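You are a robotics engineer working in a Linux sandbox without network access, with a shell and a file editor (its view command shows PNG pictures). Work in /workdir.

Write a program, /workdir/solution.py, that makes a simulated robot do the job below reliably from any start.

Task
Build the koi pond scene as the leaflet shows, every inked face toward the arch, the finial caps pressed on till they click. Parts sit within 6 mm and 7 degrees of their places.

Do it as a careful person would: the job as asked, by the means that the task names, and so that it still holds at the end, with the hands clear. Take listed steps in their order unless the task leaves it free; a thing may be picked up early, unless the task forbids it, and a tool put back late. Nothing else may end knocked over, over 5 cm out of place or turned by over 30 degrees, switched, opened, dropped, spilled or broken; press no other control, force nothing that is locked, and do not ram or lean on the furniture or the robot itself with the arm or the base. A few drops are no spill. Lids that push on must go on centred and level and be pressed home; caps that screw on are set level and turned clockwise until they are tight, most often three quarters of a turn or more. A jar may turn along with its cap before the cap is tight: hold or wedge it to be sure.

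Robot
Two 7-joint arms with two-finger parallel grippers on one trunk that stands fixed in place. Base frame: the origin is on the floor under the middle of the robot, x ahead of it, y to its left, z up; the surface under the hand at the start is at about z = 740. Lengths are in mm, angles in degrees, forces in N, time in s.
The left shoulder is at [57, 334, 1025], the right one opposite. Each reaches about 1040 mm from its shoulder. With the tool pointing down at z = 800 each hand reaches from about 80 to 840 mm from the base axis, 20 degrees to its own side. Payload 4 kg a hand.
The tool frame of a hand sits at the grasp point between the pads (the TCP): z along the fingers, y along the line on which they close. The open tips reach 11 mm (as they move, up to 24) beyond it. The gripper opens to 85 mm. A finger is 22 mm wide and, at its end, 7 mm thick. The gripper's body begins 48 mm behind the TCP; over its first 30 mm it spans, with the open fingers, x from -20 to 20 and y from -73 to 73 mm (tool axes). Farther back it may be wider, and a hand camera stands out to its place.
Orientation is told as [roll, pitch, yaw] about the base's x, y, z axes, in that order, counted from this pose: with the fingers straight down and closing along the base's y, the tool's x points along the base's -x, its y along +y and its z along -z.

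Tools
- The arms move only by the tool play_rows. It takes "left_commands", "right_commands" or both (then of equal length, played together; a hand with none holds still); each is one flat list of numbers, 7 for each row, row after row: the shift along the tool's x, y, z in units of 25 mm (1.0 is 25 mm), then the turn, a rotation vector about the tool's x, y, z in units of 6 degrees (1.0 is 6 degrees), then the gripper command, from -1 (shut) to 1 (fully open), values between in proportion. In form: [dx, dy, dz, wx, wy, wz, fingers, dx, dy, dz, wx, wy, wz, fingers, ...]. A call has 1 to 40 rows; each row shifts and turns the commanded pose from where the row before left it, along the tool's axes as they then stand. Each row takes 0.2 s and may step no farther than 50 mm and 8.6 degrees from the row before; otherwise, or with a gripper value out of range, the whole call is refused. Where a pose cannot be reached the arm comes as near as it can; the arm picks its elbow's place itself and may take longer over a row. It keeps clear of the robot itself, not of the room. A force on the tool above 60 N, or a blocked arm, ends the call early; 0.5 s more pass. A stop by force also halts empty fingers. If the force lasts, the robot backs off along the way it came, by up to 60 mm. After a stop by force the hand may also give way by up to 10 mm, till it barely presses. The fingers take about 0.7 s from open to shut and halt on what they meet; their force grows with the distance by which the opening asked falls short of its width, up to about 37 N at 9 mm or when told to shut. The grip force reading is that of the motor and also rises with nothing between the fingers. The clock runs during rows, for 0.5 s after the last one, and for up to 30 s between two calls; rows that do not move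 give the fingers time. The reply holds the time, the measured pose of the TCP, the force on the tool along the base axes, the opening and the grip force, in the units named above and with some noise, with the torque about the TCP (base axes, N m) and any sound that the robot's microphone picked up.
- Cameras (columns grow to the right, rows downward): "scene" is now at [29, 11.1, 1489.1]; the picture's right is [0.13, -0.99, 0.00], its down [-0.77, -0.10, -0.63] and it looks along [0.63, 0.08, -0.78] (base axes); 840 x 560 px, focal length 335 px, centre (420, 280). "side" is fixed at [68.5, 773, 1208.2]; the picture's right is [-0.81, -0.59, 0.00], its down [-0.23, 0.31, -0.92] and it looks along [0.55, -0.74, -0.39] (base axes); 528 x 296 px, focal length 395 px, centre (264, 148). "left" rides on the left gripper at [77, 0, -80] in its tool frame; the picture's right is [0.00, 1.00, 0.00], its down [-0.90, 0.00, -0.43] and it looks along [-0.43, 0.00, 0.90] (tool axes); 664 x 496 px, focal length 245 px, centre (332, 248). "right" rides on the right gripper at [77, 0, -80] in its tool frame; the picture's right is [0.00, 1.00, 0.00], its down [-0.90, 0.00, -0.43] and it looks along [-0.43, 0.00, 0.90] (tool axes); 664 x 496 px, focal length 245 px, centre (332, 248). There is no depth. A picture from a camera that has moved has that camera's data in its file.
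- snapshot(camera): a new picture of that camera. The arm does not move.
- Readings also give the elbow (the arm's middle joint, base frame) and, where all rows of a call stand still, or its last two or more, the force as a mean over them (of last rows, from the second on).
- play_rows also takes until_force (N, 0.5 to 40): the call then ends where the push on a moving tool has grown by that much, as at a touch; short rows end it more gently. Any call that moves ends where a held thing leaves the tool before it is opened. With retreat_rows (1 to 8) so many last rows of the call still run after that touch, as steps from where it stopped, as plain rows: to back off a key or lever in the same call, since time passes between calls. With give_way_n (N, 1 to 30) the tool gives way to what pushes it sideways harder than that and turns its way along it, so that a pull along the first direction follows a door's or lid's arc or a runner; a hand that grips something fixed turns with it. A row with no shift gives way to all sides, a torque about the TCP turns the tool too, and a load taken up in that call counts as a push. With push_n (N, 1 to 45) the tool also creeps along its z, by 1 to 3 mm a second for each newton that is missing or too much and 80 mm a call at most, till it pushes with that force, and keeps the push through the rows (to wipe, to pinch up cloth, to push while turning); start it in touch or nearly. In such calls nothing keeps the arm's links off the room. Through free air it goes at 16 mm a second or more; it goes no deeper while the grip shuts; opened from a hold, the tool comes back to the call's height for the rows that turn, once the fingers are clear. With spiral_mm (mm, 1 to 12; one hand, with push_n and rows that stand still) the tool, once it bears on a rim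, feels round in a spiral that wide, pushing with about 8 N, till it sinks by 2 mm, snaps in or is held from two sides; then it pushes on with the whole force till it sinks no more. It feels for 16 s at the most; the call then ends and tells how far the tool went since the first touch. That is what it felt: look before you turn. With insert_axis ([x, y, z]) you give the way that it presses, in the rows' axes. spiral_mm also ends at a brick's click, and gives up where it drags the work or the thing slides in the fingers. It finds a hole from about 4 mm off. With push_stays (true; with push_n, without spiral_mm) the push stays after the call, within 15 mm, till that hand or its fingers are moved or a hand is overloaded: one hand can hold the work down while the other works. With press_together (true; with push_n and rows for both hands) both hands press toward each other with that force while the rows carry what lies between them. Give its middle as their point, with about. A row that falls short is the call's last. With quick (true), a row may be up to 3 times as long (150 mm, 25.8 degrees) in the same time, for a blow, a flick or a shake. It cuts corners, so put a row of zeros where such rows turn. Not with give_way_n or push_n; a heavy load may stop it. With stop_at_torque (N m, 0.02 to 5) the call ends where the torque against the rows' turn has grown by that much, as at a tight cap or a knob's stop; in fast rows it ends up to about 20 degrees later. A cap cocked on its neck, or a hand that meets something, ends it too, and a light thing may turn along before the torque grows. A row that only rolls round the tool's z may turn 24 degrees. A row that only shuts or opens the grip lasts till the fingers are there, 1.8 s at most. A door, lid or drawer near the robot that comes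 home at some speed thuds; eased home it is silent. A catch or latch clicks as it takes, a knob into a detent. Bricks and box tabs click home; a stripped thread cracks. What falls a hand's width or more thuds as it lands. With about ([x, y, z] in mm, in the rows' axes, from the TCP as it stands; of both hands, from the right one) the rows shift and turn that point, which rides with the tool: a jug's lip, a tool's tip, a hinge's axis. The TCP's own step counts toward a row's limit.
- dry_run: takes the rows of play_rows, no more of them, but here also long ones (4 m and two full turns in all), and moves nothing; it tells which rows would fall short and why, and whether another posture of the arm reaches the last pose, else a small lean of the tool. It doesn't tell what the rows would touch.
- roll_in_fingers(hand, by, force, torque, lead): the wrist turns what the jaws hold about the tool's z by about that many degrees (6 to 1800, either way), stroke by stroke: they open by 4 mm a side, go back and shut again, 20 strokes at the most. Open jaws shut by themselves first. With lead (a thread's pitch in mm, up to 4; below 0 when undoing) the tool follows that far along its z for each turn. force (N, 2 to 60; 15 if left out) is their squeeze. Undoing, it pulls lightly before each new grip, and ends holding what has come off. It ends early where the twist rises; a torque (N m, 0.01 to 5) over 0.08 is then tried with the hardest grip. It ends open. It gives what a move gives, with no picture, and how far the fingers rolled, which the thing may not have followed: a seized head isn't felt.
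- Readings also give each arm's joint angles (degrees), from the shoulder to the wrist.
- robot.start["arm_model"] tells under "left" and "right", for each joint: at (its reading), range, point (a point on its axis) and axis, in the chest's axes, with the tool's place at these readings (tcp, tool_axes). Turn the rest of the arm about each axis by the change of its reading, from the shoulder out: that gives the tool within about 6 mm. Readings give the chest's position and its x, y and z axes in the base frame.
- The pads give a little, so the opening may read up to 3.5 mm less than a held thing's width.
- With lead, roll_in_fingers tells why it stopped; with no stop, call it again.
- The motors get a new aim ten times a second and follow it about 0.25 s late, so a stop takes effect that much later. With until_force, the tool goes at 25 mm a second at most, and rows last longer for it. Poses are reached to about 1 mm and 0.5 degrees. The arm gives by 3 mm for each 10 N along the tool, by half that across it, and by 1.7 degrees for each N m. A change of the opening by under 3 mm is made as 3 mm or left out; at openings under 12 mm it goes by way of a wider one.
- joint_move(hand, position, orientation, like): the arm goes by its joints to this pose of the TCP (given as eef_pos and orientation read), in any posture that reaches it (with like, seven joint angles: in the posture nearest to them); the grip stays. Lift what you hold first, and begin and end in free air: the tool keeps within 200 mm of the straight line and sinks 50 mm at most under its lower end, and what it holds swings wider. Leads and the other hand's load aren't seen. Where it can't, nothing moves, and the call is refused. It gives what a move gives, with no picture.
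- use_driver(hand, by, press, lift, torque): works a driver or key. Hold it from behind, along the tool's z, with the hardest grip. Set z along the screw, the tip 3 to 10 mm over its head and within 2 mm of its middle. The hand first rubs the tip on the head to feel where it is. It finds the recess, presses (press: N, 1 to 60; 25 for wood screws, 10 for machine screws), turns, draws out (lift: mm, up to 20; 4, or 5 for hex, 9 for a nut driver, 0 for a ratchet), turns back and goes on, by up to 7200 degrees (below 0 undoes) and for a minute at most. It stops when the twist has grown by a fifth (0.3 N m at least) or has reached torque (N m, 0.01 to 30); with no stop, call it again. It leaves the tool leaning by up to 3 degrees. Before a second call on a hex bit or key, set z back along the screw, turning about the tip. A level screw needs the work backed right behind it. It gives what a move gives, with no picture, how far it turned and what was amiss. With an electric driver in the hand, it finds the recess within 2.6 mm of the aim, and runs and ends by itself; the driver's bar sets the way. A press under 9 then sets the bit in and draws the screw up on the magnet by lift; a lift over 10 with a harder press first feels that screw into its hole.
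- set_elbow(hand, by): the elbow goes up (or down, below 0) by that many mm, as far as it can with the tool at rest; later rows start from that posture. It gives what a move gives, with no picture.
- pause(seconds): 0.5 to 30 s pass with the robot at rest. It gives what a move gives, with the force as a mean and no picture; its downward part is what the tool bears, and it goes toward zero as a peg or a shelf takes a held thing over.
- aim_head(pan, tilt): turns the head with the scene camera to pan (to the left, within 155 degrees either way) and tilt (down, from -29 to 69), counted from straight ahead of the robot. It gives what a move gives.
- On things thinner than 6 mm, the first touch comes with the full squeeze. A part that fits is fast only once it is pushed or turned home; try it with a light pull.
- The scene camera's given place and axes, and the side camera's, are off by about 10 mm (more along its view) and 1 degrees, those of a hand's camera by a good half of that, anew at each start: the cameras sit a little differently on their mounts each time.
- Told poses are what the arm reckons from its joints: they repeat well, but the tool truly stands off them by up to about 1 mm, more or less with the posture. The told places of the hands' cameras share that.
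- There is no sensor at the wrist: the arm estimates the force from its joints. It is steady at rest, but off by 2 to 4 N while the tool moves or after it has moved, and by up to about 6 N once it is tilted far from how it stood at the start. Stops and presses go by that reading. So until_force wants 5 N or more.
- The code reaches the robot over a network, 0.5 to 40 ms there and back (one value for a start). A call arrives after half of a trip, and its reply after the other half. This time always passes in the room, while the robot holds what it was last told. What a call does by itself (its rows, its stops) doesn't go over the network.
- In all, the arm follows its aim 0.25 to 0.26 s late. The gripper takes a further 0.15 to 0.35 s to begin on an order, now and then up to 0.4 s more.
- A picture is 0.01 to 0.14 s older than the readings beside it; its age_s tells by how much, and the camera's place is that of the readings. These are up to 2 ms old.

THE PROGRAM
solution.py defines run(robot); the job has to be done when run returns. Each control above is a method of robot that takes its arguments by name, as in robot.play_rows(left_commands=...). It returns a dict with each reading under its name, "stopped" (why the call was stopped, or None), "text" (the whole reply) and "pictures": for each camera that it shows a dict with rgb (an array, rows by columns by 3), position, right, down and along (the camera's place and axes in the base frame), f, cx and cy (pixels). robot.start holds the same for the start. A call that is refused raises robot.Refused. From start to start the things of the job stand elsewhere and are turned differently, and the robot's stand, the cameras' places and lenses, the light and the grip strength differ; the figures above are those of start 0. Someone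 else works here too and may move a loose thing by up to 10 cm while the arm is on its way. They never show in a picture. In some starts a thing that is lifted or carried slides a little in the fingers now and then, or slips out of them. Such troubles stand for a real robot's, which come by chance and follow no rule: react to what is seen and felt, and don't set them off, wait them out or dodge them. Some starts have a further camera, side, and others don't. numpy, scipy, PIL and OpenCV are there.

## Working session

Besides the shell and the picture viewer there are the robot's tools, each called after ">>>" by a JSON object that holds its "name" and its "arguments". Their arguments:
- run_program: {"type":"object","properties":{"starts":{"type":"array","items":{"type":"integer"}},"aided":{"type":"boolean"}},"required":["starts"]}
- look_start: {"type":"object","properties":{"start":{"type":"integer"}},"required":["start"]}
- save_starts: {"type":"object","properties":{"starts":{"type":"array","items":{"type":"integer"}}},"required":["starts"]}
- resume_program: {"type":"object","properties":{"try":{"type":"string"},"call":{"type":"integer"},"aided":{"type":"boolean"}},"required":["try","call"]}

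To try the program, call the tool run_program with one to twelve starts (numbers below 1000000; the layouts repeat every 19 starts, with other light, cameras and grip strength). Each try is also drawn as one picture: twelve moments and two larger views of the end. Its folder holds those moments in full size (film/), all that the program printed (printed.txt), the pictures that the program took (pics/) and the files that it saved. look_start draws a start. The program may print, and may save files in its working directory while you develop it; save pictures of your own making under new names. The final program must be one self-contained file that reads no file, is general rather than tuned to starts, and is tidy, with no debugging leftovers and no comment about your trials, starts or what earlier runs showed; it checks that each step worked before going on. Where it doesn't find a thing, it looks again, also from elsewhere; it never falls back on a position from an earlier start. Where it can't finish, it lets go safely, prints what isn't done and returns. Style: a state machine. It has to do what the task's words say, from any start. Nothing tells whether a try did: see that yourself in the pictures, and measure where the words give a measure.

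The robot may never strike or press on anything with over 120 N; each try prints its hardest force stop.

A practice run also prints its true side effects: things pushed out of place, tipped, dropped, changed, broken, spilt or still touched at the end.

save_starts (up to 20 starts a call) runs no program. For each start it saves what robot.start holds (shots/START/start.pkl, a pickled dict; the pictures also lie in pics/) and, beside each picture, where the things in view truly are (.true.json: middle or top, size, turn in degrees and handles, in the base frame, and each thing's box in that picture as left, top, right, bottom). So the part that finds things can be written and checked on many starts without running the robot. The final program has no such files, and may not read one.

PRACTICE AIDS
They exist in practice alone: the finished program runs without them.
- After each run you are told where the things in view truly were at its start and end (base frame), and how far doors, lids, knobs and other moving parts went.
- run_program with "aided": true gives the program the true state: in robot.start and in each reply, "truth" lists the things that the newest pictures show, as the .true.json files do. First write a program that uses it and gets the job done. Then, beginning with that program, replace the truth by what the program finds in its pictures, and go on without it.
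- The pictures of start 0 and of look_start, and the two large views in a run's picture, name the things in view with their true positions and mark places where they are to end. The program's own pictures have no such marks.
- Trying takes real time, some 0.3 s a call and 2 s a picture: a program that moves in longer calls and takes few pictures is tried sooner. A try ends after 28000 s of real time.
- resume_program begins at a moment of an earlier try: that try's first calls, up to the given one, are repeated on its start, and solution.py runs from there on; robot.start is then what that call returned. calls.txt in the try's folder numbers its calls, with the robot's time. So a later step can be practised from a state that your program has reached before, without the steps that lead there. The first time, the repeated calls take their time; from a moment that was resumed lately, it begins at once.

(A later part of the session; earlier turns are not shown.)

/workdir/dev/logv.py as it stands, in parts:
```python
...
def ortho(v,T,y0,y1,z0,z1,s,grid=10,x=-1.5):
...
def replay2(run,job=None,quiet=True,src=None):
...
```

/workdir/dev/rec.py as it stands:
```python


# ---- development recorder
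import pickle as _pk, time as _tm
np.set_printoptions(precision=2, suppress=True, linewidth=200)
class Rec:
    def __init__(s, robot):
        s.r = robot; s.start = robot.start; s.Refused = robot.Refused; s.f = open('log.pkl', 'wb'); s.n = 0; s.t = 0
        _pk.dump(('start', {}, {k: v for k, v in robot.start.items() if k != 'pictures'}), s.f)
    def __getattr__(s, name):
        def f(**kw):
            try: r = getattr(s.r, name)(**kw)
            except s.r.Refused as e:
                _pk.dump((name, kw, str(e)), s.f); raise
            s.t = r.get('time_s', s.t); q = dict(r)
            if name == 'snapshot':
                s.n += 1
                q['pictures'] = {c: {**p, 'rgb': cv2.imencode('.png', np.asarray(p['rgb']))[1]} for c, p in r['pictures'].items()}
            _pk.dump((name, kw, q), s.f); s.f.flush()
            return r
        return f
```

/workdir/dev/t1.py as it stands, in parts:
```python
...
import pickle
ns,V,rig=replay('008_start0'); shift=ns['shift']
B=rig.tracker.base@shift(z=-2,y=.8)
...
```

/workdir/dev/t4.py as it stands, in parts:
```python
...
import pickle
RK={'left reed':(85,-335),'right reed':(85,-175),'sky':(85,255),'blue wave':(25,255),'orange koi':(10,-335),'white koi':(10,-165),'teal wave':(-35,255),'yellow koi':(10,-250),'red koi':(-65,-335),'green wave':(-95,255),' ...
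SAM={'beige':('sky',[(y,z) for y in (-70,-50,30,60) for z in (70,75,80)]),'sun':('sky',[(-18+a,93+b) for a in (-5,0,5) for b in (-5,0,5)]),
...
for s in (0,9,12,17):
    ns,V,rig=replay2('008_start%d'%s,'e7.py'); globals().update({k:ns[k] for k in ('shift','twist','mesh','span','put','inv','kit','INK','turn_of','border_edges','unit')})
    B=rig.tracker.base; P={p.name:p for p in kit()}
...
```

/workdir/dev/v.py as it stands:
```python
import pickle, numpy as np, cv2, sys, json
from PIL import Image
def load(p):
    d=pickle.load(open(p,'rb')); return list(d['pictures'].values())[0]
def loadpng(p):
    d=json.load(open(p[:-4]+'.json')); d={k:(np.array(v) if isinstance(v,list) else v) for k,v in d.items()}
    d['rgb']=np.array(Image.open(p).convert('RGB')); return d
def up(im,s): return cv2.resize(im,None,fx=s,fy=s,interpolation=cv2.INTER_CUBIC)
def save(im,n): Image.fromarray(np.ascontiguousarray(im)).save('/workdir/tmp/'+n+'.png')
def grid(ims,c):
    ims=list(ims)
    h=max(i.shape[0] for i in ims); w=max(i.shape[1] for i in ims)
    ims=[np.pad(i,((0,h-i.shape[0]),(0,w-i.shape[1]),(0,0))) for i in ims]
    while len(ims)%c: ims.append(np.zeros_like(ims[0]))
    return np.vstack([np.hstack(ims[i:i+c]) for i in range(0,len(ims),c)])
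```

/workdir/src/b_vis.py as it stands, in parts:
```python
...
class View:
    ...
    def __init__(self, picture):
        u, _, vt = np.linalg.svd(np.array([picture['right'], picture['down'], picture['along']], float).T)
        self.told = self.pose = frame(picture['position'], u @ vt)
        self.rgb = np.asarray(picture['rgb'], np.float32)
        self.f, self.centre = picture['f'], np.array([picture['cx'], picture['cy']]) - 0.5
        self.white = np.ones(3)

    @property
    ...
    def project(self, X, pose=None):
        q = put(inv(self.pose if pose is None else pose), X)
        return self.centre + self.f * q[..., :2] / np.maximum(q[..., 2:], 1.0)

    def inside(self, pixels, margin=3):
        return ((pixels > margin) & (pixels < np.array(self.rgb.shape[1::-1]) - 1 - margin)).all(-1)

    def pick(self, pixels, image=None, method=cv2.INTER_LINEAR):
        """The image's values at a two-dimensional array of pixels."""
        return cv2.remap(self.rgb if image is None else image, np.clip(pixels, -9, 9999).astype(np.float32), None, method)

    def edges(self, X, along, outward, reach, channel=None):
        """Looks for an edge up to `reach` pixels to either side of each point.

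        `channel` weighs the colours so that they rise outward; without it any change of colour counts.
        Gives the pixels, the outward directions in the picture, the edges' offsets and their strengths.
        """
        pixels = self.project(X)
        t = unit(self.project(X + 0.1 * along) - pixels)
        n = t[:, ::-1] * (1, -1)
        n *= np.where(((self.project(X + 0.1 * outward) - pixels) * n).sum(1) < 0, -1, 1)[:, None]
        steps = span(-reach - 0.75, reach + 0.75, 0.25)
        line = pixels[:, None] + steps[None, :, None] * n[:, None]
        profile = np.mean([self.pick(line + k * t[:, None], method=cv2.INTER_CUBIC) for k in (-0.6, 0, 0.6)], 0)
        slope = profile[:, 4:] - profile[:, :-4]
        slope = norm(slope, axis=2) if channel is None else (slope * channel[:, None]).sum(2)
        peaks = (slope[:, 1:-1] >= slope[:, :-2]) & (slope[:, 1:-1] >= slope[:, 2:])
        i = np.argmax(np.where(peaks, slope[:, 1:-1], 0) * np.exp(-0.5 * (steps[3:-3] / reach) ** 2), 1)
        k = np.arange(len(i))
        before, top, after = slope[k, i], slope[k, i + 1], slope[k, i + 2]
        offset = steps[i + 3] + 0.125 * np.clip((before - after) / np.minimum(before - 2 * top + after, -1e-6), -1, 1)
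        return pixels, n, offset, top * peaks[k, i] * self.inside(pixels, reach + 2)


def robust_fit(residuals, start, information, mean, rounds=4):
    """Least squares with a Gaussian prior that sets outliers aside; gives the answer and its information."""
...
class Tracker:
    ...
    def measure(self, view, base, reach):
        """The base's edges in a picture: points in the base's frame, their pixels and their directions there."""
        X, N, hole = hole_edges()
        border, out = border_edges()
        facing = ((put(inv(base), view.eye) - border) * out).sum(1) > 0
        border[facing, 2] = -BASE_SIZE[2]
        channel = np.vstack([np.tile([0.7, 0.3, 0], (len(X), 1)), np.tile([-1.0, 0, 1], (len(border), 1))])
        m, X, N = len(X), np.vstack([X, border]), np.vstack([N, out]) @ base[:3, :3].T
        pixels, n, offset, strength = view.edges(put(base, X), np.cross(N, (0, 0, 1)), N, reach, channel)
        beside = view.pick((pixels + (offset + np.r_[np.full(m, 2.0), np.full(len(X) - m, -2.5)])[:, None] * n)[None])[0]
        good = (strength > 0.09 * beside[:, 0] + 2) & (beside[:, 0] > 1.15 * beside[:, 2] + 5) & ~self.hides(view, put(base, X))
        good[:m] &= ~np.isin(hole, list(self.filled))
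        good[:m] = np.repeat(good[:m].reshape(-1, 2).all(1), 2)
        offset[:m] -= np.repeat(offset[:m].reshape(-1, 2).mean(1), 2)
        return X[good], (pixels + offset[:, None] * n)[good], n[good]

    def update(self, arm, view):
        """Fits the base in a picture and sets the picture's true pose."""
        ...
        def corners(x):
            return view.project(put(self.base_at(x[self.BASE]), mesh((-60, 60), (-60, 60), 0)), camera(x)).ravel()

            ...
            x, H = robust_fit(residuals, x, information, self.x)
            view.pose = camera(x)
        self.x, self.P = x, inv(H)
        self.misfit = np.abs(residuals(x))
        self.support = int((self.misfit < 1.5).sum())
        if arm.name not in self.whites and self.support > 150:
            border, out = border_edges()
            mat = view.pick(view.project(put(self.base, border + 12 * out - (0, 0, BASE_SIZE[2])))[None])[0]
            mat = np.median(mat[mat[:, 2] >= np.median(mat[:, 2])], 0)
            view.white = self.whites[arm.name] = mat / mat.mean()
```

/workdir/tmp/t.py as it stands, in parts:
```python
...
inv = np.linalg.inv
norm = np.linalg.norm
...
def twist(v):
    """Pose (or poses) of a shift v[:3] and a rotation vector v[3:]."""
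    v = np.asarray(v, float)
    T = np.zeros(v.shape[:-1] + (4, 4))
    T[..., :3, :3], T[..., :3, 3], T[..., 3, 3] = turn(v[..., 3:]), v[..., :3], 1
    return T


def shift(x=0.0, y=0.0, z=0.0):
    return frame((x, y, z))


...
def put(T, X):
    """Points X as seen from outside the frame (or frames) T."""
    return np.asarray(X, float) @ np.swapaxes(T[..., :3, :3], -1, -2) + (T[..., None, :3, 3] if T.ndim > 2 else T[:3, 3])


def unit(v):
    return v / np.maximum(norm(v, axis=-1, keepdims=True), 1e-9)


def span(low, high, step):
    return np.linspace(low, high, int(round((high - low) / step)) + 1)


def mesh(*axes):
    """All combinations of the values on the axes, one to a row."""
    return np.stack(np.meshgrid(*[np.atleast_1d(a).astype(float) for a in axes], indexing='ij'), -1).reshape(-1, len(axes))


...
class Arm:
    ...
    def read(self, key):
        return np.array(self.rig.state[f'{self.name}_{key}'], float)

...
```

View /workdir/tmp/a.png

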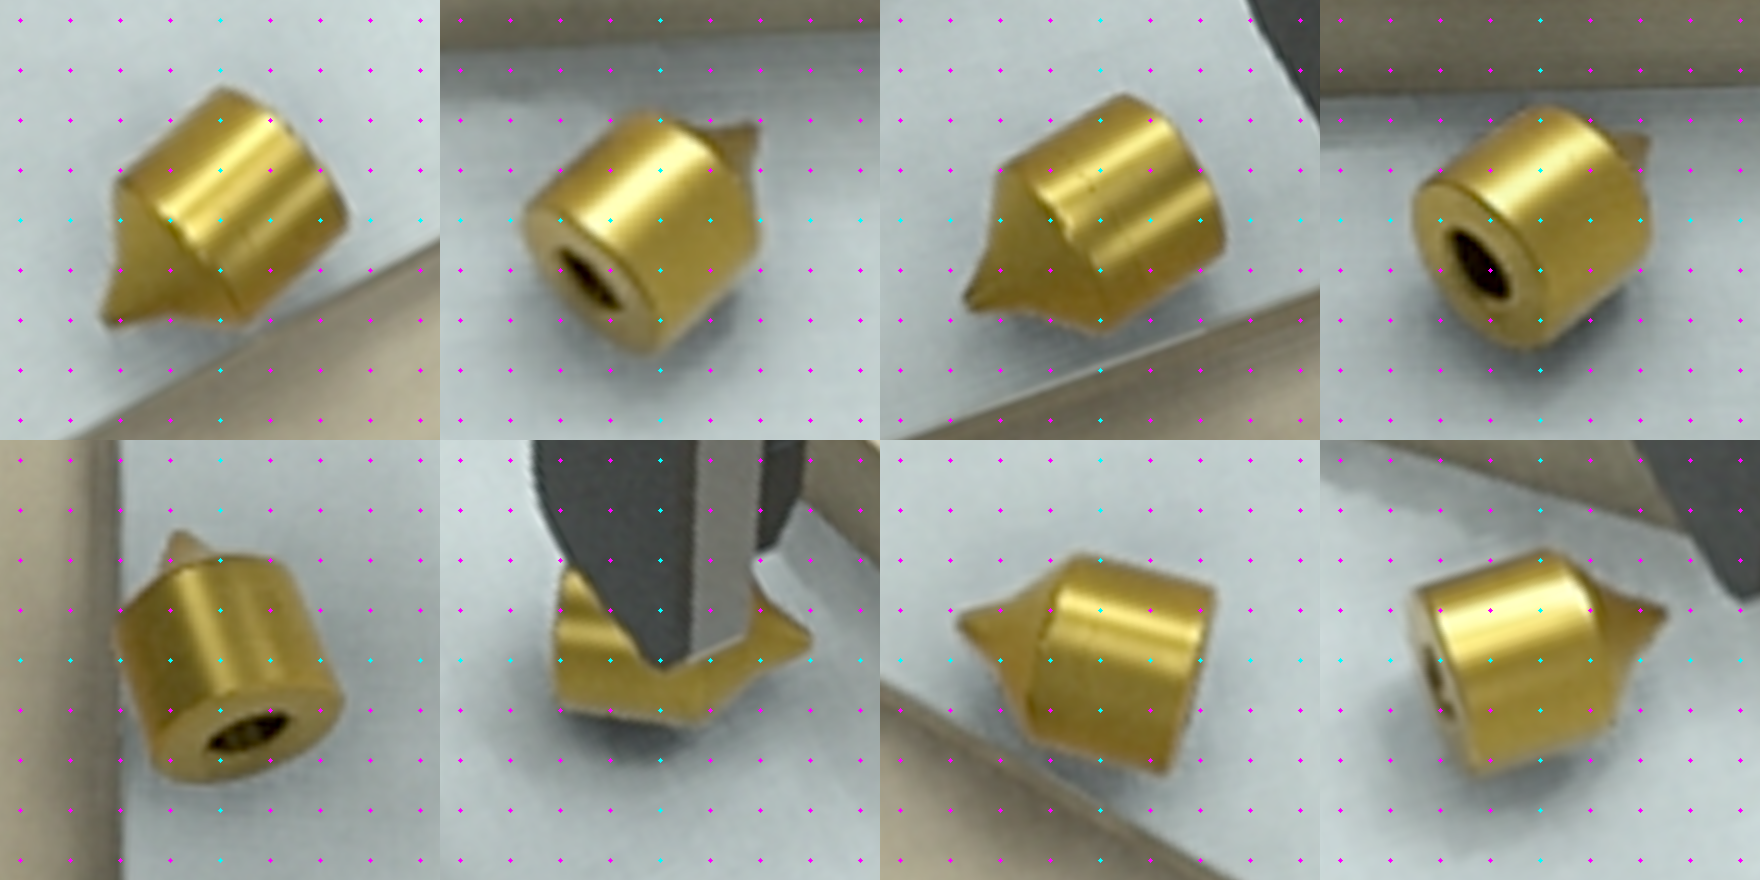

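```bash
cd /workdir; cat > src/d_parts.py <<'E'
# ---------------------------------------------------------------- finding a part in a picture

INK = dict(beige=(88, 78, 62), sun=(80, 30, 22), blue=(20, 36, 55), teal=(15, 49, 47), green=(36, 58, 41),
           reed=(28, 46, 22), grey=(37, 36, 32), stalk=(68, 73, 69), white=(85, 80, 75), orange=(86, 42, 16),
           yellow=(88, 68, 17), red=(63, 18, 16), pink=(74, 43, 54), lacquer=(74, 24, 20), peg=(64, 48, 31),
           gold=(74, 56, 14))                 # where the mat is (100, 100, 100)


def likeness(colours, inks):
    """How well colours agree with inks, from 0 to 1; they may be paler, lighter or darker."""
    a, b = colours + 2, np.asarray(inks, np.float32) + 2
    total, usual = a.sum(-1, keepdims=True), b.sum(-1, keepdims=True)
    tint, wanted = a / total - 1 / 3, b / usual - 1 / 3
    depth = norm(wanted, axis=-1)
    share = np.clip((tint * wanted).sum(-1) / depth ** 2, 0.6, 1.25)
    miss = ((tint - share[..., None] * wanted) ** 2).sum(-1) / (0.025 + 0.1 * depth) ** 2
    return np.exp(-0.5 * (miss + (np.log(total / usual)[..., 0] / 0.6) ** 2))


def trace(line, step):
    """Evenly spaced points along a line, with their directions."""
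    d = np.diff(line, axis=0)
    ends = np.cumsum(norm(d, axis=1))
    n = max(1, round(ends[-1] / step))
    s = (np.arange(n) + 0.5) * ends[-1] / n
    i = np.searchsorted(ends, s)
    return line[i + 1] - unit(d[i]) * (ends[i] - s)[:, None], unit(d[i])


def box_distance(X, low, high):
    return norm(np.maximum(np.maximum(low - X, X - high), 0), axis=-1)


def box_hides(eye, X, low, high):
    """Which of the points lie behind a box."""
    d = np.where(np.abs(X - eye) < 1e-6, 1e-6, X - eye)
    a, b = (low - eye) / d, (high - eye) / d
    near, far = np.minimum(a, b).max(1), np.maximum(a, b).min(1)
    return (near < far) & (near > 0) & (near < 1)


def box_cloud(low, high, step):
    X = mesh(*[span(a, b, min(step, b - a)) for a, b in zip(low, high)])
    return X[((X == low) | (X == high)).any(1)]


class Model:
    """A part's looks. A subclass gives `contour(eye)`, `hides(eye, X)`, a `cloud` of points and its main `ink`."""

    def outline(self, view, pose, hidden):
        """The contour's points in sight: outer and inner points, directions, one-pixel steps outward, inks."""
        eye = put(inv(pose), view.eye)
        X, inner, along, out, inks = self.contour(eye)
        across = unit(np.cross(X - eye, along))
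        across *= (np.sign((across * out).sum(1)) * norm(X - eye, axis=1) / view.f)[:, None]
        seen = view.inside(view.project(put(pose, X))) & ~hidden(view, put(pose, X))
        return [a[seen] for a in (X, inner, along, across, inks)]

    def scores(self, view, poses, hidden, gap=1.5, most=400):
        """For each of some like poses, the share of the contour with the right colour within and another without."""
        outline = self.outline(view, poses[len(poses) // 2], hidden)
        X, inner, _, across, inks = (a[::len(a) // most + 1] for a in outline)
        if len(X) < 10:
            return np.zeros(len(poses))
        result = []
        for some in np.array_split(poses, len(poses) // 4000 + 1):
            a, b = (view.colours(put(some, P)) for P in (inner - gap * across, X + gap * across))
            contrast = np.minimum(np.abs(a - b).sum(2) / (0.25 * a.sum(2) + 7), 1)
            result.append((likeness(a, inks) * contrast).mean(1))
        return np.concatenate(result)

    def score(self, views, pose, hidden):
        return float(np.mean([self.scores(view, pose[None], hidden)[0] for view in views]))

    def refine(self, views, pose, free, hidden):
        """Fits the contour to the edges in the pictures; `free` tells how far it may move along each axis of a twist."""
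        start, v = pose, np.zeros(6)
        for reach in (2.5, 1.5, 1.5):
            found = []
            for view in views:
                X, inner, along, across, _ = self.outline(view, pose, hidden)
                if len(X):
                    R = pose[:3, :3].T
                    pixels, n, offset, strength = view.edges(put(pose, X), along @ R, across @ R, reach)
                    rim = np.abs(((X - inner) * across).sum(1)) / (across ** 2).sum(1)
                    found.append((view, X, pixels + offset[:, None] * n, n, np.clip(strength / 20, 0, 1) / (0.2 * reach + 0.5 * rim)))
            if not found:
                break

            def residuals(v):
                T = start @ twist(v * free)
                return np.concatenate([((view.project(put(T, X)) - pixels) * n).sum(1) * weight for view, X, pixels, n, weight in found])
            v, _ = robust_fit(residuals, v, np.eye(6), 0)
            pose = start @ twist(v * free)
        return pose

    def match(self, views, batches, free, hidden):
        """The best pose out of batches of like poses, refined in all the pictures, and its score."""
        view, leaders = views[0], []
        for poses in batches:
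            scores = self.scores(view, poses, hidden, gap=2.2, most=70)
            leaders += [(scores[i], poses[i]) for i in np.argsort(-scores)[:4]]
        leaders.sort(key=lambda leader: -leader[0])
        fitted = [self.refine(views, pose, free, hidden) for _, pose in leaders[:4]]
        return max(((pose, self.score(views, pose, hidden)) for pose in fitted), key=lambda found: found[1])


class Flat(Model):
    """A board, 3 mm thick, whose inked face looks along -x.

    Its outline and the marks on its face are anticlockwise lines of (y, z), each with the ink that lies within.
    """
    HALF = 1.5

    def __init__(self, ink, outline, marks=()):
        self.ink = INK[ink]
        lines = [(name, np.c_[np.zeros(len(line)), line], k < len(outline)) for k, (name, line) in enumerate(outline + list(marks))]
        polygon = np.vstack([line for _, line, rim in lines if rim])
        self.low, self.high = polygon.min(0) - (self.HALF, 0, 0), polygon.max(0) + (self.HALF, 0, 0)
        step = 3.0 if np.ptp(polygon[:, 1]) > 100 else 2.0
        traced = [(*trace(line, step), INK[name], rim) for name, line, rim in lines if name]
        self.points, self.along = (np.vstack([t[k] for t in traced]) for k in (0, 1))
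        self.inks, self.rim = (np.array([t[k] for t in traced for _ in t[0]]) for k in (2, 3))
        self.out = np.cross(self.along, (1, 0, 0))
        self.face = cv2.fillPoly(np.zeros((400, 400), np.uint8), [np.int32(polygon[:, 1:].round() + 200)], 1)
        self.shadow = cv2.dilate(self.face, np.ones((5, 5), np.uint8))
        grid = mesh(0, span(-90, 90, 5), span(-15, 130, 5))
        face = np.vstack([grid[self.within(self.face, grid)], trace(polygon, 4.0)[0]])
        self.cloud = np.vstack([face - (self.HALF, 0, 0), face + (self.HALF, 0, 0)])

    @staticmethod
    def within(mask, X):
        i = np.clip(np.round(X[:, 1:]) + 200, 0, 399).astype(int)
        return mask[i[:, 1], i[:, 0]] > 0

    def hides(self, eye, X):
        behind = (X[:, 0] * eye[0] < 0) & (np.abs(X[:, 0]) > self.HALF + 1)
        t = eye[0] / np.where(behind, eye[0] - X[:, 0], 1)
        return behind & self.within(self.shadow, eye + t[:, None] * (X - eye))

    def contour(self, eye):
        front = np.array([np.sign(eye[0]) * self.HALF, 0, 0])
        side_shows = self.rim & (((eye - self.points) * self.out).sum(1) > 0)
        return self.points + np.outer(np.where(side_shows, -1, 1), front), self.points + front, self.along, self.out, self.inks


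class Solid(Model):
    """A part made of convex bodies, each given by its ink and its corners."""

    def __init__(self, *bodies):
        self.bodies = [(INK[ink], np.array(corners, float)) for ink, corners in bodies]
        self.ink = self.bodies[0][0]
        self.boxes = [(corners.min(0), corners.max(0)) for _, corners in self.bodies]
        self.cloud = np.vstack([box_cloud(low, high, 5.0) for low, high in self.boxes])
        self.low, self.high = self.cloud.min(0), self.cloud.max(0)

    def hides(self, eye, X):
        return np.any([box_hides(eye, X, low - 1, high + 1) for low, high in self.boxes], 0)

    def contour(self, eye):
        axes = np.linalg.svd([(self.low + self.high) / 2 - eye])[2]

        def flat(X):
            q = (X - eye) @ axes.T
            return np.float32(1000 * q[:, 1:] / q[:, :1])
        hulls = [corners[cv2.convexHull(flat(corners), returnPoints=False)[:, 0]] for _, corners in self.bodies]
        pieces = []
        for (ink, _), hull in zip(self.bodies, hulls):
            X, along = trace(np.vstack([hull, hull[:1]]), np.clip(norm(self.high - self.low) / 50, 1, 4))
            free = np.ones(len(X), bool)
            for other in (flat(other) for other in hulls if other is not hull):
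                free &= [cv2.pointPolygonTest(other, (float(u), float(v)), True) < -4 for u, v in flat(X)]
            pieces.append([a[free] for a in (X, X, along, X - hull.mean(0), np.tile(ink, (len(X), 1)))])
        return [np.vstack(a) for a in zip(*pieces)]


# ---------------------------------------------------------------- the kit
# A standing part's frame has its origin in the middle of the tab, level with the top of the board
# that it stands in; x points away from its inked face, y to the left and z up.

TAB = 13.5                                    # how deep the parts stand in their holes
RACK = 3.0                                    # how much lower the racks' tops are than the base's
POST_TOP, PEG_TOP = 115.0, 140.0
BEAM_SIZE = np.array([22.0, 244.0, 16.0])
CAP_RADIUS = 9.7


def mirrored(points):
    return [(-y, z) for y, z in points[::-1]]


def oval(y, z, a, b, start, end):
    return [(y + a * np.cos(t), z + b * np.sin(t)) for t in np.radians(span(start, end, 15))]


def rings(*levels):
    return [(x, y, z) for radius, z in levels for x, y in oval(0, 0, radius, radius, 0, 345)]


def foot(width, tab):
    """A lower edge, from left to right in y, with its tab."""
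    side = [(tab / 2 - 1, -TAB), (tab / 2, 3 - TAB), (tab / 2, 0), (width / 2, 0)]
    return mirrored(side) + side


def sky():
    return Flat('beige', [('beige', foot(172, 120) + oval(0, 100, 86, 25.5, 0, 180) + [(-86, 0)])],
                [('sun', oval(-18.5, 93.5, 19, 19, 30, 360))])


def wave(ink, height, scallops):
    crest = [(86 - 172 * t / scallops, height - 10 * abs(np.sin(np.pi * t))) for t in span(0, scallops, 0.125)]
    return Flat(ink, [(ink, crest[-1:] + foot(172, 120) + crest[:1]), (None, crest)], [(ink, [(y, z - 2.8) for y, z in crest])])


def pebbles():
    ys = span(-80.5, 80.5, 2.3)[::-1]
    tops = [12 + (13 if k % 2 else 10.5) * np.sqrt(np.clip(1 - ((ys - 22 * (k - 3)) / 14.5) ** 2, 0, 1)) for k in range(7)]
    return Flat('grey', [('grey', foot(159, 120) + list(zip(ys, np.max(tops, 0))) + [(-79.5, 0)])])


def koi(ink, fins, rise, facing):
    body = [(5, 42.9), (14, 44.1), (22, 46.6), (27, 50.1), (28.3, 54.3), (27.4, 58.2), (23, 61.6), (17.4, 63.3), (10.8, 63.7), (4, 63.2)]
    lines = [(ink, body), (fins, [(4, 63.2), (-7.2, 64.6), (-7.9, 55.4)]), (ink, [(-7.9, 55.4), (-17.9, 43.2)]),
             (fins, [(-17.9, 43.2), (-29.2, 42.9), (-23.4, 37.4), (-20.9, 27.1), (-16.7, 37.1)]),
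             (ink, [(-16.7, 37.1), (-11.4, 40.1), (-5, 41.9)])]
    lines = [(name, [(y, z + rise) for y, z in line]) for name, line in lines]
    lines += [('stalk', [(-5, 41.9 + rise), (-5, 9.5), (-10, 0)]), (ink, foot(20, 16)), ('stalk', [(10, 0), (5, 9.5), (5, 42.9 + rise)])]
    return Flat(ink, lines if facing > 0 else [(name, mirrored(line)) for name, line in lines[::-1]])


def lily():
    petals = [(4, 21), (10.3, 20), (17.3, 23.2), (22, 30.8), (13.4, 31.7), (13.7, 40.8), (5.3, 37.2), (0, 45.8)]
    stem = [(10, 0), (4, 8), (4, 21)]
    return Flat('pink', [('pink', foot(20, 16)), ('reed', stem), ('pink', petals + mirrored(petals[:-1])), ('reed', mirrored(stem))])


def reed():
    blades = [(15.3, 59), (17.6, 86), (5.3, 49), (4.7, 67), (0, 108.5), (-4.9, 67), (-5.9, 58), (-17.4, 94), (-15.7, 63.5), (-11, 0)]
    return Flat('reed', [('reed', foot(22, 16) + blades)])


def post():
    return Solid(('lacquer', mesh((-7, 7), (-7, 7), (-TAB, POST_TOP))), ('peg', rings((3.75, POST_TOP), (3.75, PEG_TOP))))


def beam():
    return Solid(('lacquer', mesh((-0.5, 0.5), (-0.5, 0.5), (0, 1)) * BEAM_SIZE))


def cap():
    return Solid(('gold', rings((CAP_RADIUS, 0), (CAP_RADIUS, 14), (4, 20))), ('gold', rings((4, 20), (0.7, 26))))


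E
python - <<'E'
import re
p='/workdir/src/b_vis.py'; s=open(p).read()
s=s.replace("        self.white = np.ones(3)\n","        self.white = np.full(3, 155.0)        # the mat's colour\n")
s=s.replace('''    def edges(self, X, along''','''    def colours(self, X):
        """The colours at a two-dimensional array of points, where the mat's is (100, 100, 100)."""
        return self.pick(self.project(X)) * np.float32(100 / self.white)

    def edges(self, X, along''')
s=s.replace("""            mat = np.median(mat[mat[:, 2] >= np.median(mat[:, 2])], 0)
            view.white = self.whites[arm.name] = mat / mat.mean()""","""            view.white = self.whites[arm.name] = np.median(mat[mat[:, 2] >= np.median(mat[:, 2])], 0)""")
open(p,'w').write(s)
E
cd dev; cat > t2.py <<'E'
from logv import *
from v import save,grid
import time
RK={'left reed':(85,-335),'right reed':(85,-175),'sky':(85,255),'blue wave':(25,255),'orange koi':(10,-335),'white koi':(10,-165),'teal wave':(-35,255),'yellow koi':(10,-250),'red koi':(-65,-335),'green wave':(-95,255),'left lily':(-65,-250),'right lily':(-65,-170),'pebbles':(-155,255),'left post':(85,-282),'right post':(85,-228)}
out=[]; cols={}
for s in (0,9,12,17):
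    ns,V,rig=replay2('008_start%d'%s,'e7.py'); globals().update({k:v for k,v in ns.items() if k not in ('out','s','source')})
    M={'left reed':reed(),'sky':sky(),'blue wave':wave('blue',70.5,4),'teal wave':wave('teal',52.5,5),'green wave':wave('green',36.5,6),'pebbles':pebbles(),'orange koi':koi('orange','white',18,-1),'white koi':koi('white','sun',18,1),'yellow koi':koi('yellow','white',0,-1),'red koi':koi('red','white',0,1),'left lily':lily(),'left post':post()}
    B=rig.tracker.base; print(s,rig.tracker.x[38:].round(2),rig.tracker.whites)
    vr=min(V,key=lambda v:np.linalg.norm(v.eye-put(B,(-202,-250,283)))); vl=V[-1]
    ims={id(v):cv2.resize(v.rgb.astype(np.uint8),None,fx=2,fy=2,interpolation=cv2.INTER_CUBIC) for v in (vl,vr)}
    hid=lambda v,X:X[:,2]<B[2,3]-3.3
    for n,m in M.items():
        sd=np.sign(RK[n][1]); v=vl if sd>0 else vr; t=time.time()
        bs=[B@twist(mesh(x+span(-45,45,2.5),sd*(y+span(-45,45,2.5)),-3,0,0,0)) for x in (-160,-70,20,110) for y in (175,265,355)]
        T,sc=m.match([v],bs,np.array([3,3,0,0,0,0]),hid); e=(inv(B)@T)[:2,3]-RK[n]
        T0=B@shift(*RK[n],-3); s0=m.score([v],T0,hid)
        print('  %-11s'%n,e.round(1),'%.2f %.2f %.1fs'%(sc,s0,time.time()-t))
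        for q in v.project(put(T,m.outline(v,T,hid)[0])): cv2.circle(ims[id(v)],tuple(np.int32((q*2+.5).round())),1,(255,0,255),-1)
    if s in (0,17): out+=[i[::-1,::-1][150:850,250:1100] for i in ims.values()]
save(grid(out,2),'a')
E
python t2.py
```

```text
0 [615.62  99.84 768.07  -0.08] {'right': array([161.38, 172.78, 169.96], dtype=float32), 'left': array([165.06, 166.72, 158.67], dtype=float32)}
  left reed   [ -4.4 158.9] 0.54 0.49 0.2s
  sky         [0.3 0.3] 0.68 0.68 0.2s
  blue wave   [-1.3  0.2] 0.79 0.81 0.2s
  teal wave   [-0.3  0.1] 0.80 0.80 0.2s
  green wave  [-0.2 -0. ] 0.83 0.82 0.2s
  pebbles     [-0.2  0.1] 0.95 0.96 0.2s
  orange koi  [ 0.7 -0.4] 0.70 0.71 0.2s
  white koi   [0.5 0.4] 0.70 0.70 0.2s
  yellow koi  [0.6 0.1] 0.66 0.66 0.2s
  red koi     [ 0.4 -0.5] 0.67 0.66 0.2s
  left lily   [0.3 0.1] 0.72 0.70 0.1s
  left post   [-3.5 53.8] 0.85 0.78 0.2s
9 [665.95  49.69 767.02   0.02] {'right': array([153.52, 145.05, 135.16], dtype=float32), 'left': array([171.5 , 169.44, 160.7 ], dtype=float32)}
  left reed   [ -0.7 162.6] 0.62 0.24 0.2s
  sky         [0.6 0.2] 0.55 0.55 0.2s
  blue wave   [-1.8  0.1] 0.73 0.81 0.2s
  teal wave   [-0.5 -0.1] 0.78 0.83 0.2s
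  green wave  [-0.3 -0.1] 0.81 0.79 0.2s
  pebbles     [-0.   0.3] 0.95 0.95 0.1s
  orange koi  [1.3 1.6] 0.69 0.48 0.2s
  white koi   [0.6 2.6] 0.62 0.37 0.2s
  yellow koi  [0.5 2.1] 0.64 0.44 0.2s
  red koi     [0.7 1.2] 0.60 0.53 0.2s
  left lily   [-0.  82.3] 0.73 0.61 0.1s
  left post   [ 1.7 56.7] 0.68 0.48 0.2s
12 [464.54  50.6  768.57   0.07] {'right': array([163.95, 158.37, 146.55], dtype=float32), 'left': array([153.3 , 156.01, 146.83], dtype=float32)}
  left reed   [ -0.4 159.6] 0.37 0.32 0.2s
  sky         [0.2 0.5] 0.60 0.60 0.2s
  blue wave   [-1.1  0.4] 0.87 0.80 0.2s
  teal wave   [-0.3  0.3] 0.86 0.85 0.2s
  green wave  [-0.3  0.3] 0.79 0.77 0.2s
  pebbles     [-0.3  0.4] 0.88 0.86 0.1s
  orange koi  [ 1.  -0.8] 0.68 0.68 0.2s
  white koi   [ 0.6 -0.3] 0.65 0.63 0.2s
  yellow koi  [ 0.7 -0.4] 0.59 0.58 0.2s
  red koi     [ 0.8 -1. ] 0.63 0.59 0.2s
  left lily   [ 0.6 79.7] 0.65 0.60 0.1s
  left post   [ 0.3 53.4] 0.74 0.67 0.2s
17 [514.9  -48.87 768.75  -0.  ] {'right': array([171.78, 164.81, 152.56], dtype=float32), 'left': array([183.92, 180.1 , 168.89], dtype=float32)}
  left reed   [ -0.7 158.7] 0.64 0.50 0.2s
  sky         [0.5 0.3] 0.57 0.57 0.2s
  blue wave   [-0.5  0.4] 0.85 0.82 0.2s
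  teal wave   [0.2 0.4] 0.84 0.85 0.2s
  green wave  [-0.1  0.4] 0.64 0.59 0.2s
  pebbles     [-0.1  0.3] 0.72 0.71 0.1s
  orange koi  [ 0.9 -1.5] 0.57 0.55 0.2s
  white koi   [-182.3   34.1] 0.51 0.47 0.2s
  yellow koi  [ 0.6 -1.3] 0.52 0.48 0.2s
  red koi     [ 0.7 -1.3] 0.52 0.46 0.2s
  left lily   [ 0.8 79.1] 0.60 0.50 0.1s
  left post   [-4.  52.5] 0.76 0.60 0.2s
```

```bash
cd /workdir/dev; cat > t3.py <<'E'
from logv import *
from v import save,grid
RK={'left reed':(85,-335),'right reed':(85,-175),'sky':(85,255),'blue wave':(25,255),'orange koi':(10,-335),'white koi':(10,-165),'teal wave':(-35,255),'yellow koi':(10,-250),'red koi':(-65,-335),'green wave':(-95,255),'left lily':(-65,-250),'right lily':(-65,-170),'pebbles':(-155,255),'left post':(85,-282),'right post':(85,-228)}
ns,V,rig=replay2('008_start0','e7.py'); globals().update({k:v for k,v in ns.items() if k not in ('out','s','source')})
M={'orange koi':koi('orange','white',18,-1),'white koi':koi('white','sun',18,1),'yellow koi':koi('yellow','white',0,-1),'red koi':koi('red','white',0,1),'right lily':lily(),'right reed':reed(),'left reed':reed(),'right post':post()}
B=rig.tracker.base; out=[]; hid=lambda v,X:X[:,2]<B[2,3]-3.3
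for n,m in M.items():
    T=B@shift(*RK[n],-3)
    def q(v):
        d=put(T,(0,0,m.high[2]/2))-v.eye; px=v.project(put(T,m.cloud))
        return norm(d)/max(unit(d)[0],.01)**2+1000*(1-v.inside(px).mean())+(1000 if (px[:,1]>300).mean()>.2 else 0)
    v=min(V,key=q); T2,sc=m.match([v],[T@twist(mesh(span(-6,6,1),span(-6,6,1),0,0,0,0))],np.array([3,3,0,0,0,0]),hid); print(n,(inv(T)@T2)[:3,3],sc)
    s=6; z1=m.high[2]+4; x=-1.5 if 'post' not in n else -7
    im=ortho(v,T2,-35,35,-4,z1,s,grid=10,x=x)
    for _,y,z in (m.points if 'post' not in n else []): cv2.circle(im,(int(round((35-y)*s)),int(round((z1-z)*s))),1,(0,0,255),-1)
    out.append(im)
save(np.vstack([grid(out[:4],4),grid(out[4:],4)]),'b')
E
python t3.py
```

```text
orange koi [ 1.69 -0.71  0.  ] 0.7218441963195801
white koi [1.64 0.59 0.  ] 0.8507239818572998
yellow koi [ 1.35 -0.5   0.  ] 0.7408856153488159
red koi [ 4.05 -1.72  0.  ] 0.8080134987831116
right lily [2.53 0.78 0.  ] 0.7769901156425476
right reed [0.77 0.3  0.  ] 0.6252280473709106
left reed [-0.24 -0.21  0.  ] 0.44267383217811584
right post [1.69 0.05 0.  ] 0.6394544839859009
```

View /workdir/tmp/b.png

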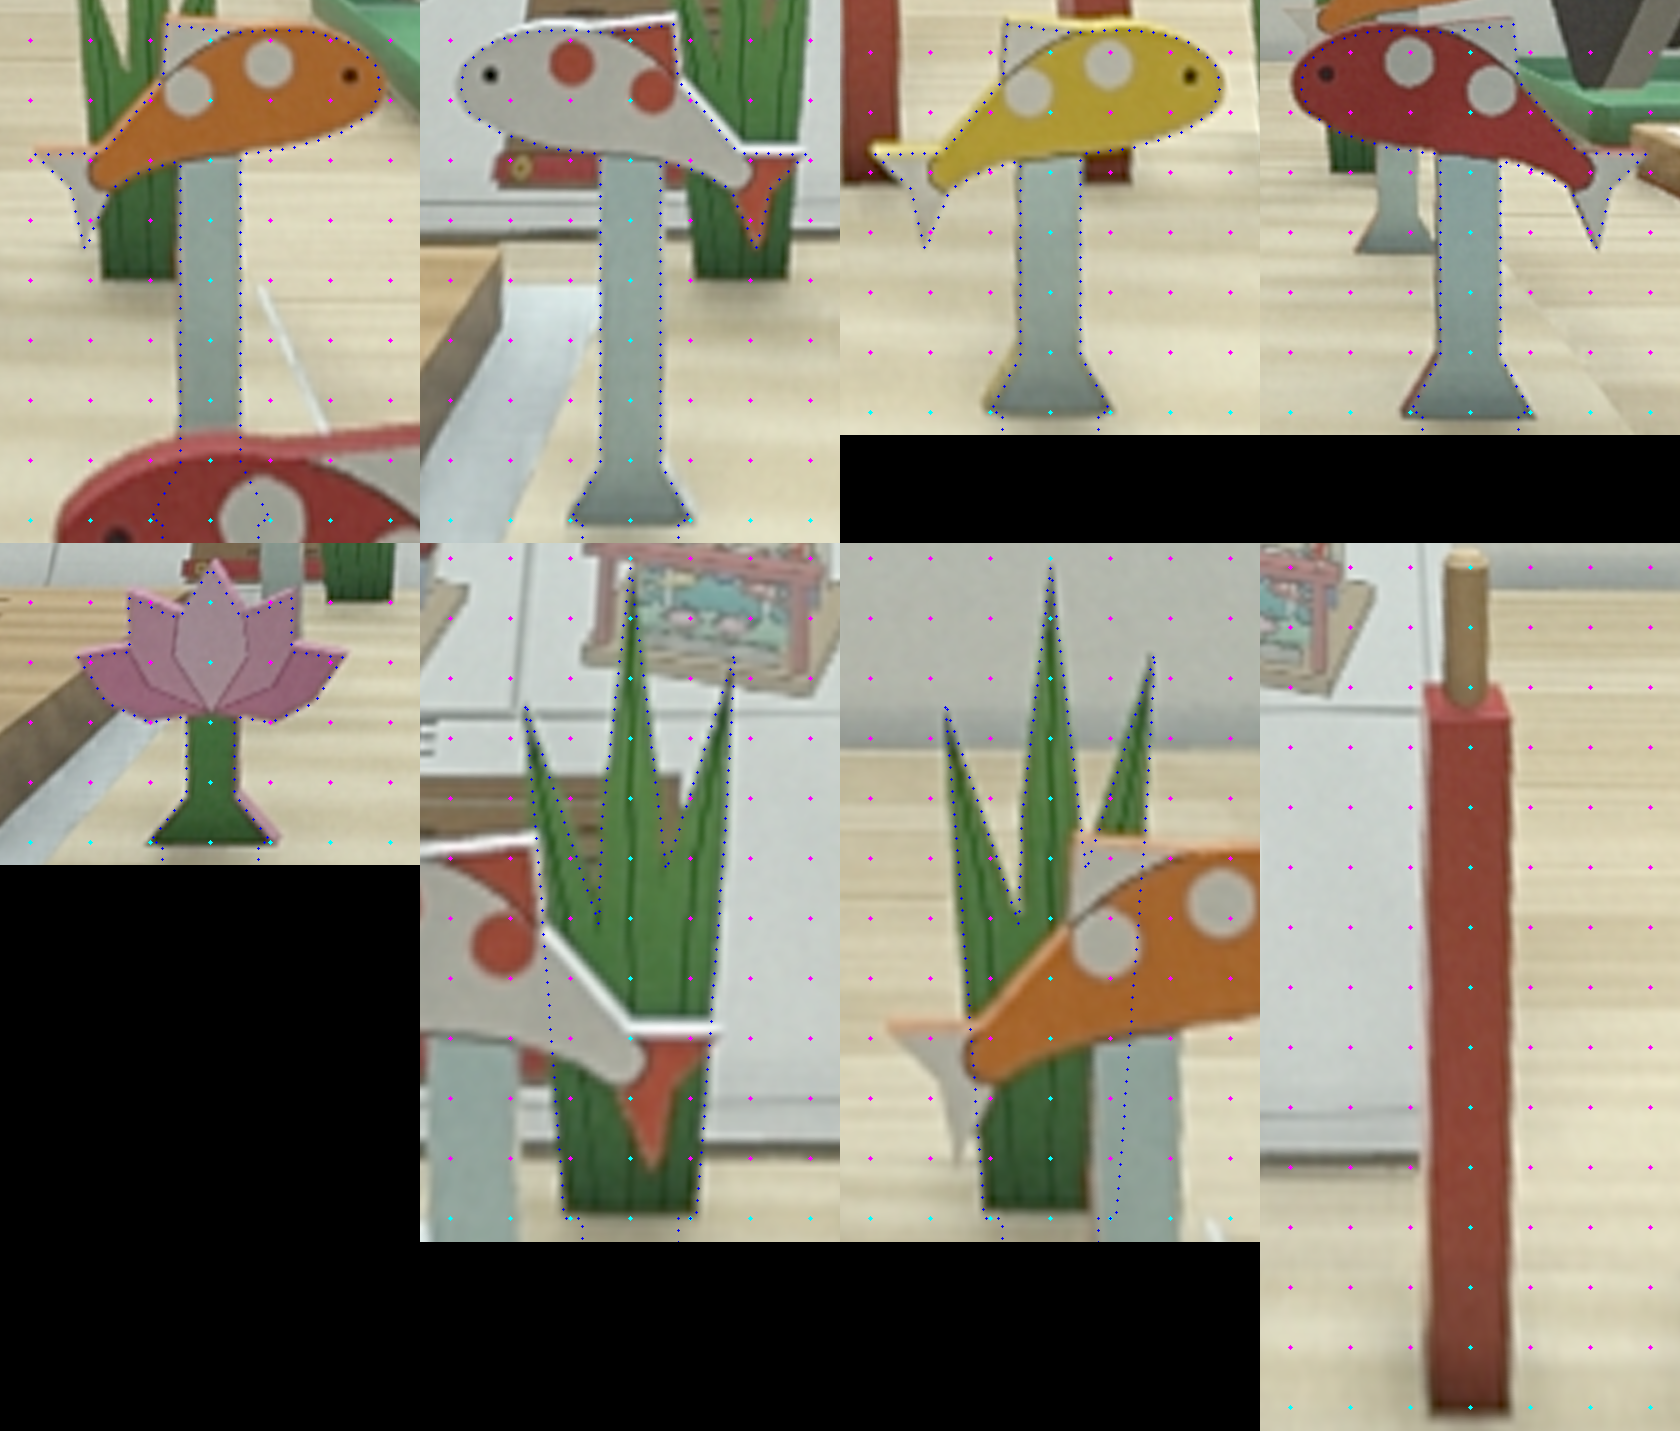

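```bash
cd /workdir/dev; cat > t5.py <<'E'
from logv import *
from scipy.optimize import least_squares
rows=[]
for s in (0,9,12,17):
    ns,V,rig=replay2('008_start%d'%s,'e7.py'); globals().update({k:v for k,v in ns.items() if k not in ('out','s','source')})
    tr=rig.tracker; B=tr.base; acc={}
    for v in V:
        X,px,n=tr.measure(v,B,2)
        isb=(np.abs(X[:,0])>93.9)|(np.abs(X[:,1])>114.9)
        if (~isb).sum()<200: continue
        f=lambda c:((v.project(put(B,X),v.pose@twist(c))-px)*n).sum(1)
        c=least_squares(lambda c:np.r_[f(c)[~isb]/.15,c/3],np.zeros(6),loss='cauchy').x; r=f(c)
        P=v.pose@twist(c)
        N=np.c_[np.sign(X[:,0])*(np.abs(X[:,0])>93.9),np.sign(X[:,1])*(np.abs(X[:,1])>114.9),0*X[:,0]]
        g=lambda D:((v.project(put(B,X+D),P)-v.project(put(B,X),P))*n).sum(1)
        go,gz=g(N),g(np.array([0,0,-1.]))
        for i in np.where(isb)[0]: rows.append((s,go[i]*abs(N[i,0]),go[i]*abs(N[i,1]),gz[i]*(X[i,2]<0),X[i,2]<0,-r[i],N[i,0],N[i,1]))
R=np.array(rows)
for s in (0,9,12,17,None):
    Q=R[R[:,0]==s] if s is not None else R
    A=np.c_[Q[:,1:4],Q[:,4],1-Q[:,4]]
    print(s,len(Q),least_squares(lambda p:(A@p-Q[:,5])/.2,np.zeros(5),loss='cauchy').x, least_squares(lambda p:(A[:,:3]@p-Q[:,5])/.2,np.zeros(3),loss='cauchy').x)
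for b in (0,1):
  for nx,ny in ((1,0),(-1,0),(0,1),(0,-1)):
    m=(R[:,4]==b)&(R[:,6]==nx)&(R[:,7]==ny)
    if m.any(): print(b,nx,ny,m.sum(),np.percentile(R[m,5],[25,50,75]),np.median(R[m,1]+R[m,2]),np.median(R[m,3]))
E
python t5.py; grep -o "sky panel[^;]*;" ../runs/007_start0/printed.txt | head
```

```text
0 556 [-0.05 -0.07  0.22 -0.75 -0.09] [-0.12 -0.16 -0.73]
9 262 [-0.1  -0.15  0.02 -0.82 -0.07] [-0.16 -0.24 -0.78]
12 645 [ 0.09  0.06  0.28 -0.88 -0.29] [-0.14 -0.19 -0.58]
17 503 [-0.01 -0.09 -0.15 -0.46 -0.07] [-0.08 -0.17 -0.72]
None 1966 [-0.01 -0.06  0.09 -0.67 -0.13] [-0.13 -0.18 -0.69]
0 1 0 394 [-0.34 -0.18 -0.  ] 0.903283501324722 0.0
0 -1 0 323 [-0.24 -0.11 -0.02] 1.3293925019575288 0.0
0 0 1 481 [-0.38 -0.26 -0.13] 0.8857758203002133 0.0
0 0 -1 483 [-0.26 -0.12  0.02] 0.8952597894689438 0.0
1 -1 0 187 [-0.9  -0.62 -0.42] 1.1359538392855106 0.6692175707788582
1 0 1 47 [-1.04 -0.86 -0.58] 1.9534461784025092 0.0674128810065559
1 0 -1 51 [-1.36 -0.64 -0.36] 1.8913293399897044 0.1133421805370246
```

```bash
cd /workdir; python - <<'E'
p='/workdir/src/b_vis.py'; s=open(p).read()
s=s.replace("""        offset[:m] -= np.repeat(offset[:m].reshape(-1, 2).mean(1), 2)
""","""        offset[:m] -= np.repeat(offset[:m].reshape(-1, 2).mean(1), 2)
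        offset[m:] += np.where(facing, 0.7, 0.15)     # shade makes the border seem to lie farther in
""")
open(p,'w').write(s)
p='/workdir/src/d_parts.py'; s=open(p).read()
s=s.replace("""    return Flat(ink, lines if facing > 0 else [(name, mirrored(line)) for name, line in lines[::-1]])
""","""    spots = [(fins, oval(y, z + rise, 3.7, 3.7, 0, 360)) for y, z in ((9.7, 58), (-3.8, 53.5))]
    if facing < 0:
        lines, spots = ([(name, mirrored(line)) for name, line in some[::-1]] for some in (lines, spots))
    return Flat(ink, lines, spots)
""")
open(p,'w').write(s)
E
cd dev; python t2.py
```

```text
0 [615.38  99.68 768.38  -0.07] {'right': array([162.44, 172.82, 170.01], dtype=float32), 'left': array([164.92, 166.74, 158.82], dtype=float32)}
  left reed   [ -6.7 158.6] 0.52 0.46 0.2s
  sky         [0.3 0.2] 0.68 0.68 0.2s
  blue wave   [-1.3 -0. ] 0.78 0.81 0.2s
  teal wave   [-0.3 -0.1] 0.80 0.80 0.2s
  green wave  [-0.1 -0.2] 0.82 0.82 0.2s
  pebbles     [-0.1 -0.1] 0.95 0.95 0.1s
  orange koi  [0.5 0.3] 0.69 0.68 0.2s
  white koi   [0.4 0.8] 0.73 0.74 0.2s
  yellow koi  [0.3 0.5] 0.65 0.62 0.2s
  red koi     [0.2 0.2] 0.69 0.70 0.2s
  left lily   [0.3 0.5] 0.72 0.70 0.1s
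  left post   [-3.7 54.3] 0.84 0.78 0.2s
9 [681.85  50.98 790.02  -0.97] {'right': array([152.8 , 144.71, 135.27], dtype=float32)}
  left reed   [-12.8 171.5] 0.61 0.16 0.2s
  sky         [-45.7  -2. ] 0.39 0.10 0.2s
  blue wave   [-36.5  -5.3] 0.47 0.04 0.2s
  teal wave   [-35.5  -4.5] 0.71 0.01 0.1s
  green wave  [ 32.1 -12.8] 0.14 0.01 0.1s
  pebbles     [72.4 -4.4] 0.21 0.00 0.1s
  orange koi  [-8.1 10.8] 0.71 0.12 0.2s
  white koi   [-11.2  10.2] 0.67 0.11 0.2s
  yellow koi  [-9.7 10.5] 0.63 0.09 0.2s
  red koi     [-7.9  9.4] 0.64 0.12 0.2s
  left lily   [-10.8  89.1] 0.73 0.09 0.1s
  left post   [-9.3 11.8] 0.68 0.14 0.2s
12 [464.47  50.65 768.63   0.08] {'right': array([165.45, 158.56, 146.52], dtype=float32), 'left': array([153.23, 156.2 , 146.96], dtype=float32)}
  left reed   [ -0.3 159.6] 0.39 0.34 0.2s
  sky         [0.3 0.3] 0.60 0.60 0.2s
  blue wave   [-1.1  0.2] 0.87 0.80 0.2s
  teal wave   [-0.3  0.1] 0.86 0.85 0.2s
  green wave  [-0.2  0.2] 0.79 0.78 0.2s
  pebbles     [-0.2  0.2] 0.87 0.87 0.1s
  orange koi  [ 0.8 -0.7] 0.69 0.67 0.2s
  white koi   [ 0.6 -0.3] 0.70 0.68 0.2s
  yellow koi  [ 0.4 -0.5] 0.59 0.58 0.2s
  red koi     [ 0.7 -0.8] 0.65 0.62 0.2s
  left lily   [ 0.8 -0.6] 0.66 0.61 0.1s
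  left post   [ 0.1 53.4] 0.74 0.67 0.2s
17 [514.79 -48.86 768.9   -0.  ] {'right': array([171.79, 165.04, 153.05], dtype=float32), 'left': array([183.56, 180.51, 169.38], dtype=float32)}
  left reed   [ -0.8 158.7] 0.64 0.51 0.2s
  sky         [0.5 0.1] 0.57 0.57 0.2s
  blue wave   [-0.6  0.1] 0.85 0.82 0.2s
  teal wave   [0.2 0.1] 0.84 0.85 0.2s
  green wave  [-0.   0.2] 0.64 0.62 0.2s
  pebbles     [0.  0.1] 0.72 0.72 0.1s
  orange koi  [ 0.6 -1.2] 0.61 0.57 0.2s
  white koi   [ 0.6 -1.1] 0.59 0.53 0.2s
  yellow koi  [ 0.4 -1.3] 0.55 0.49 0.2s
  red koi     [ 0.6 -1.1] 0.55 0.50 0.2s
  left lily   [ 0.8 79.1] 0.60 0.49 0.1s
  left post   [-2.5 52.7] 0.76 0.61 0.2s
```

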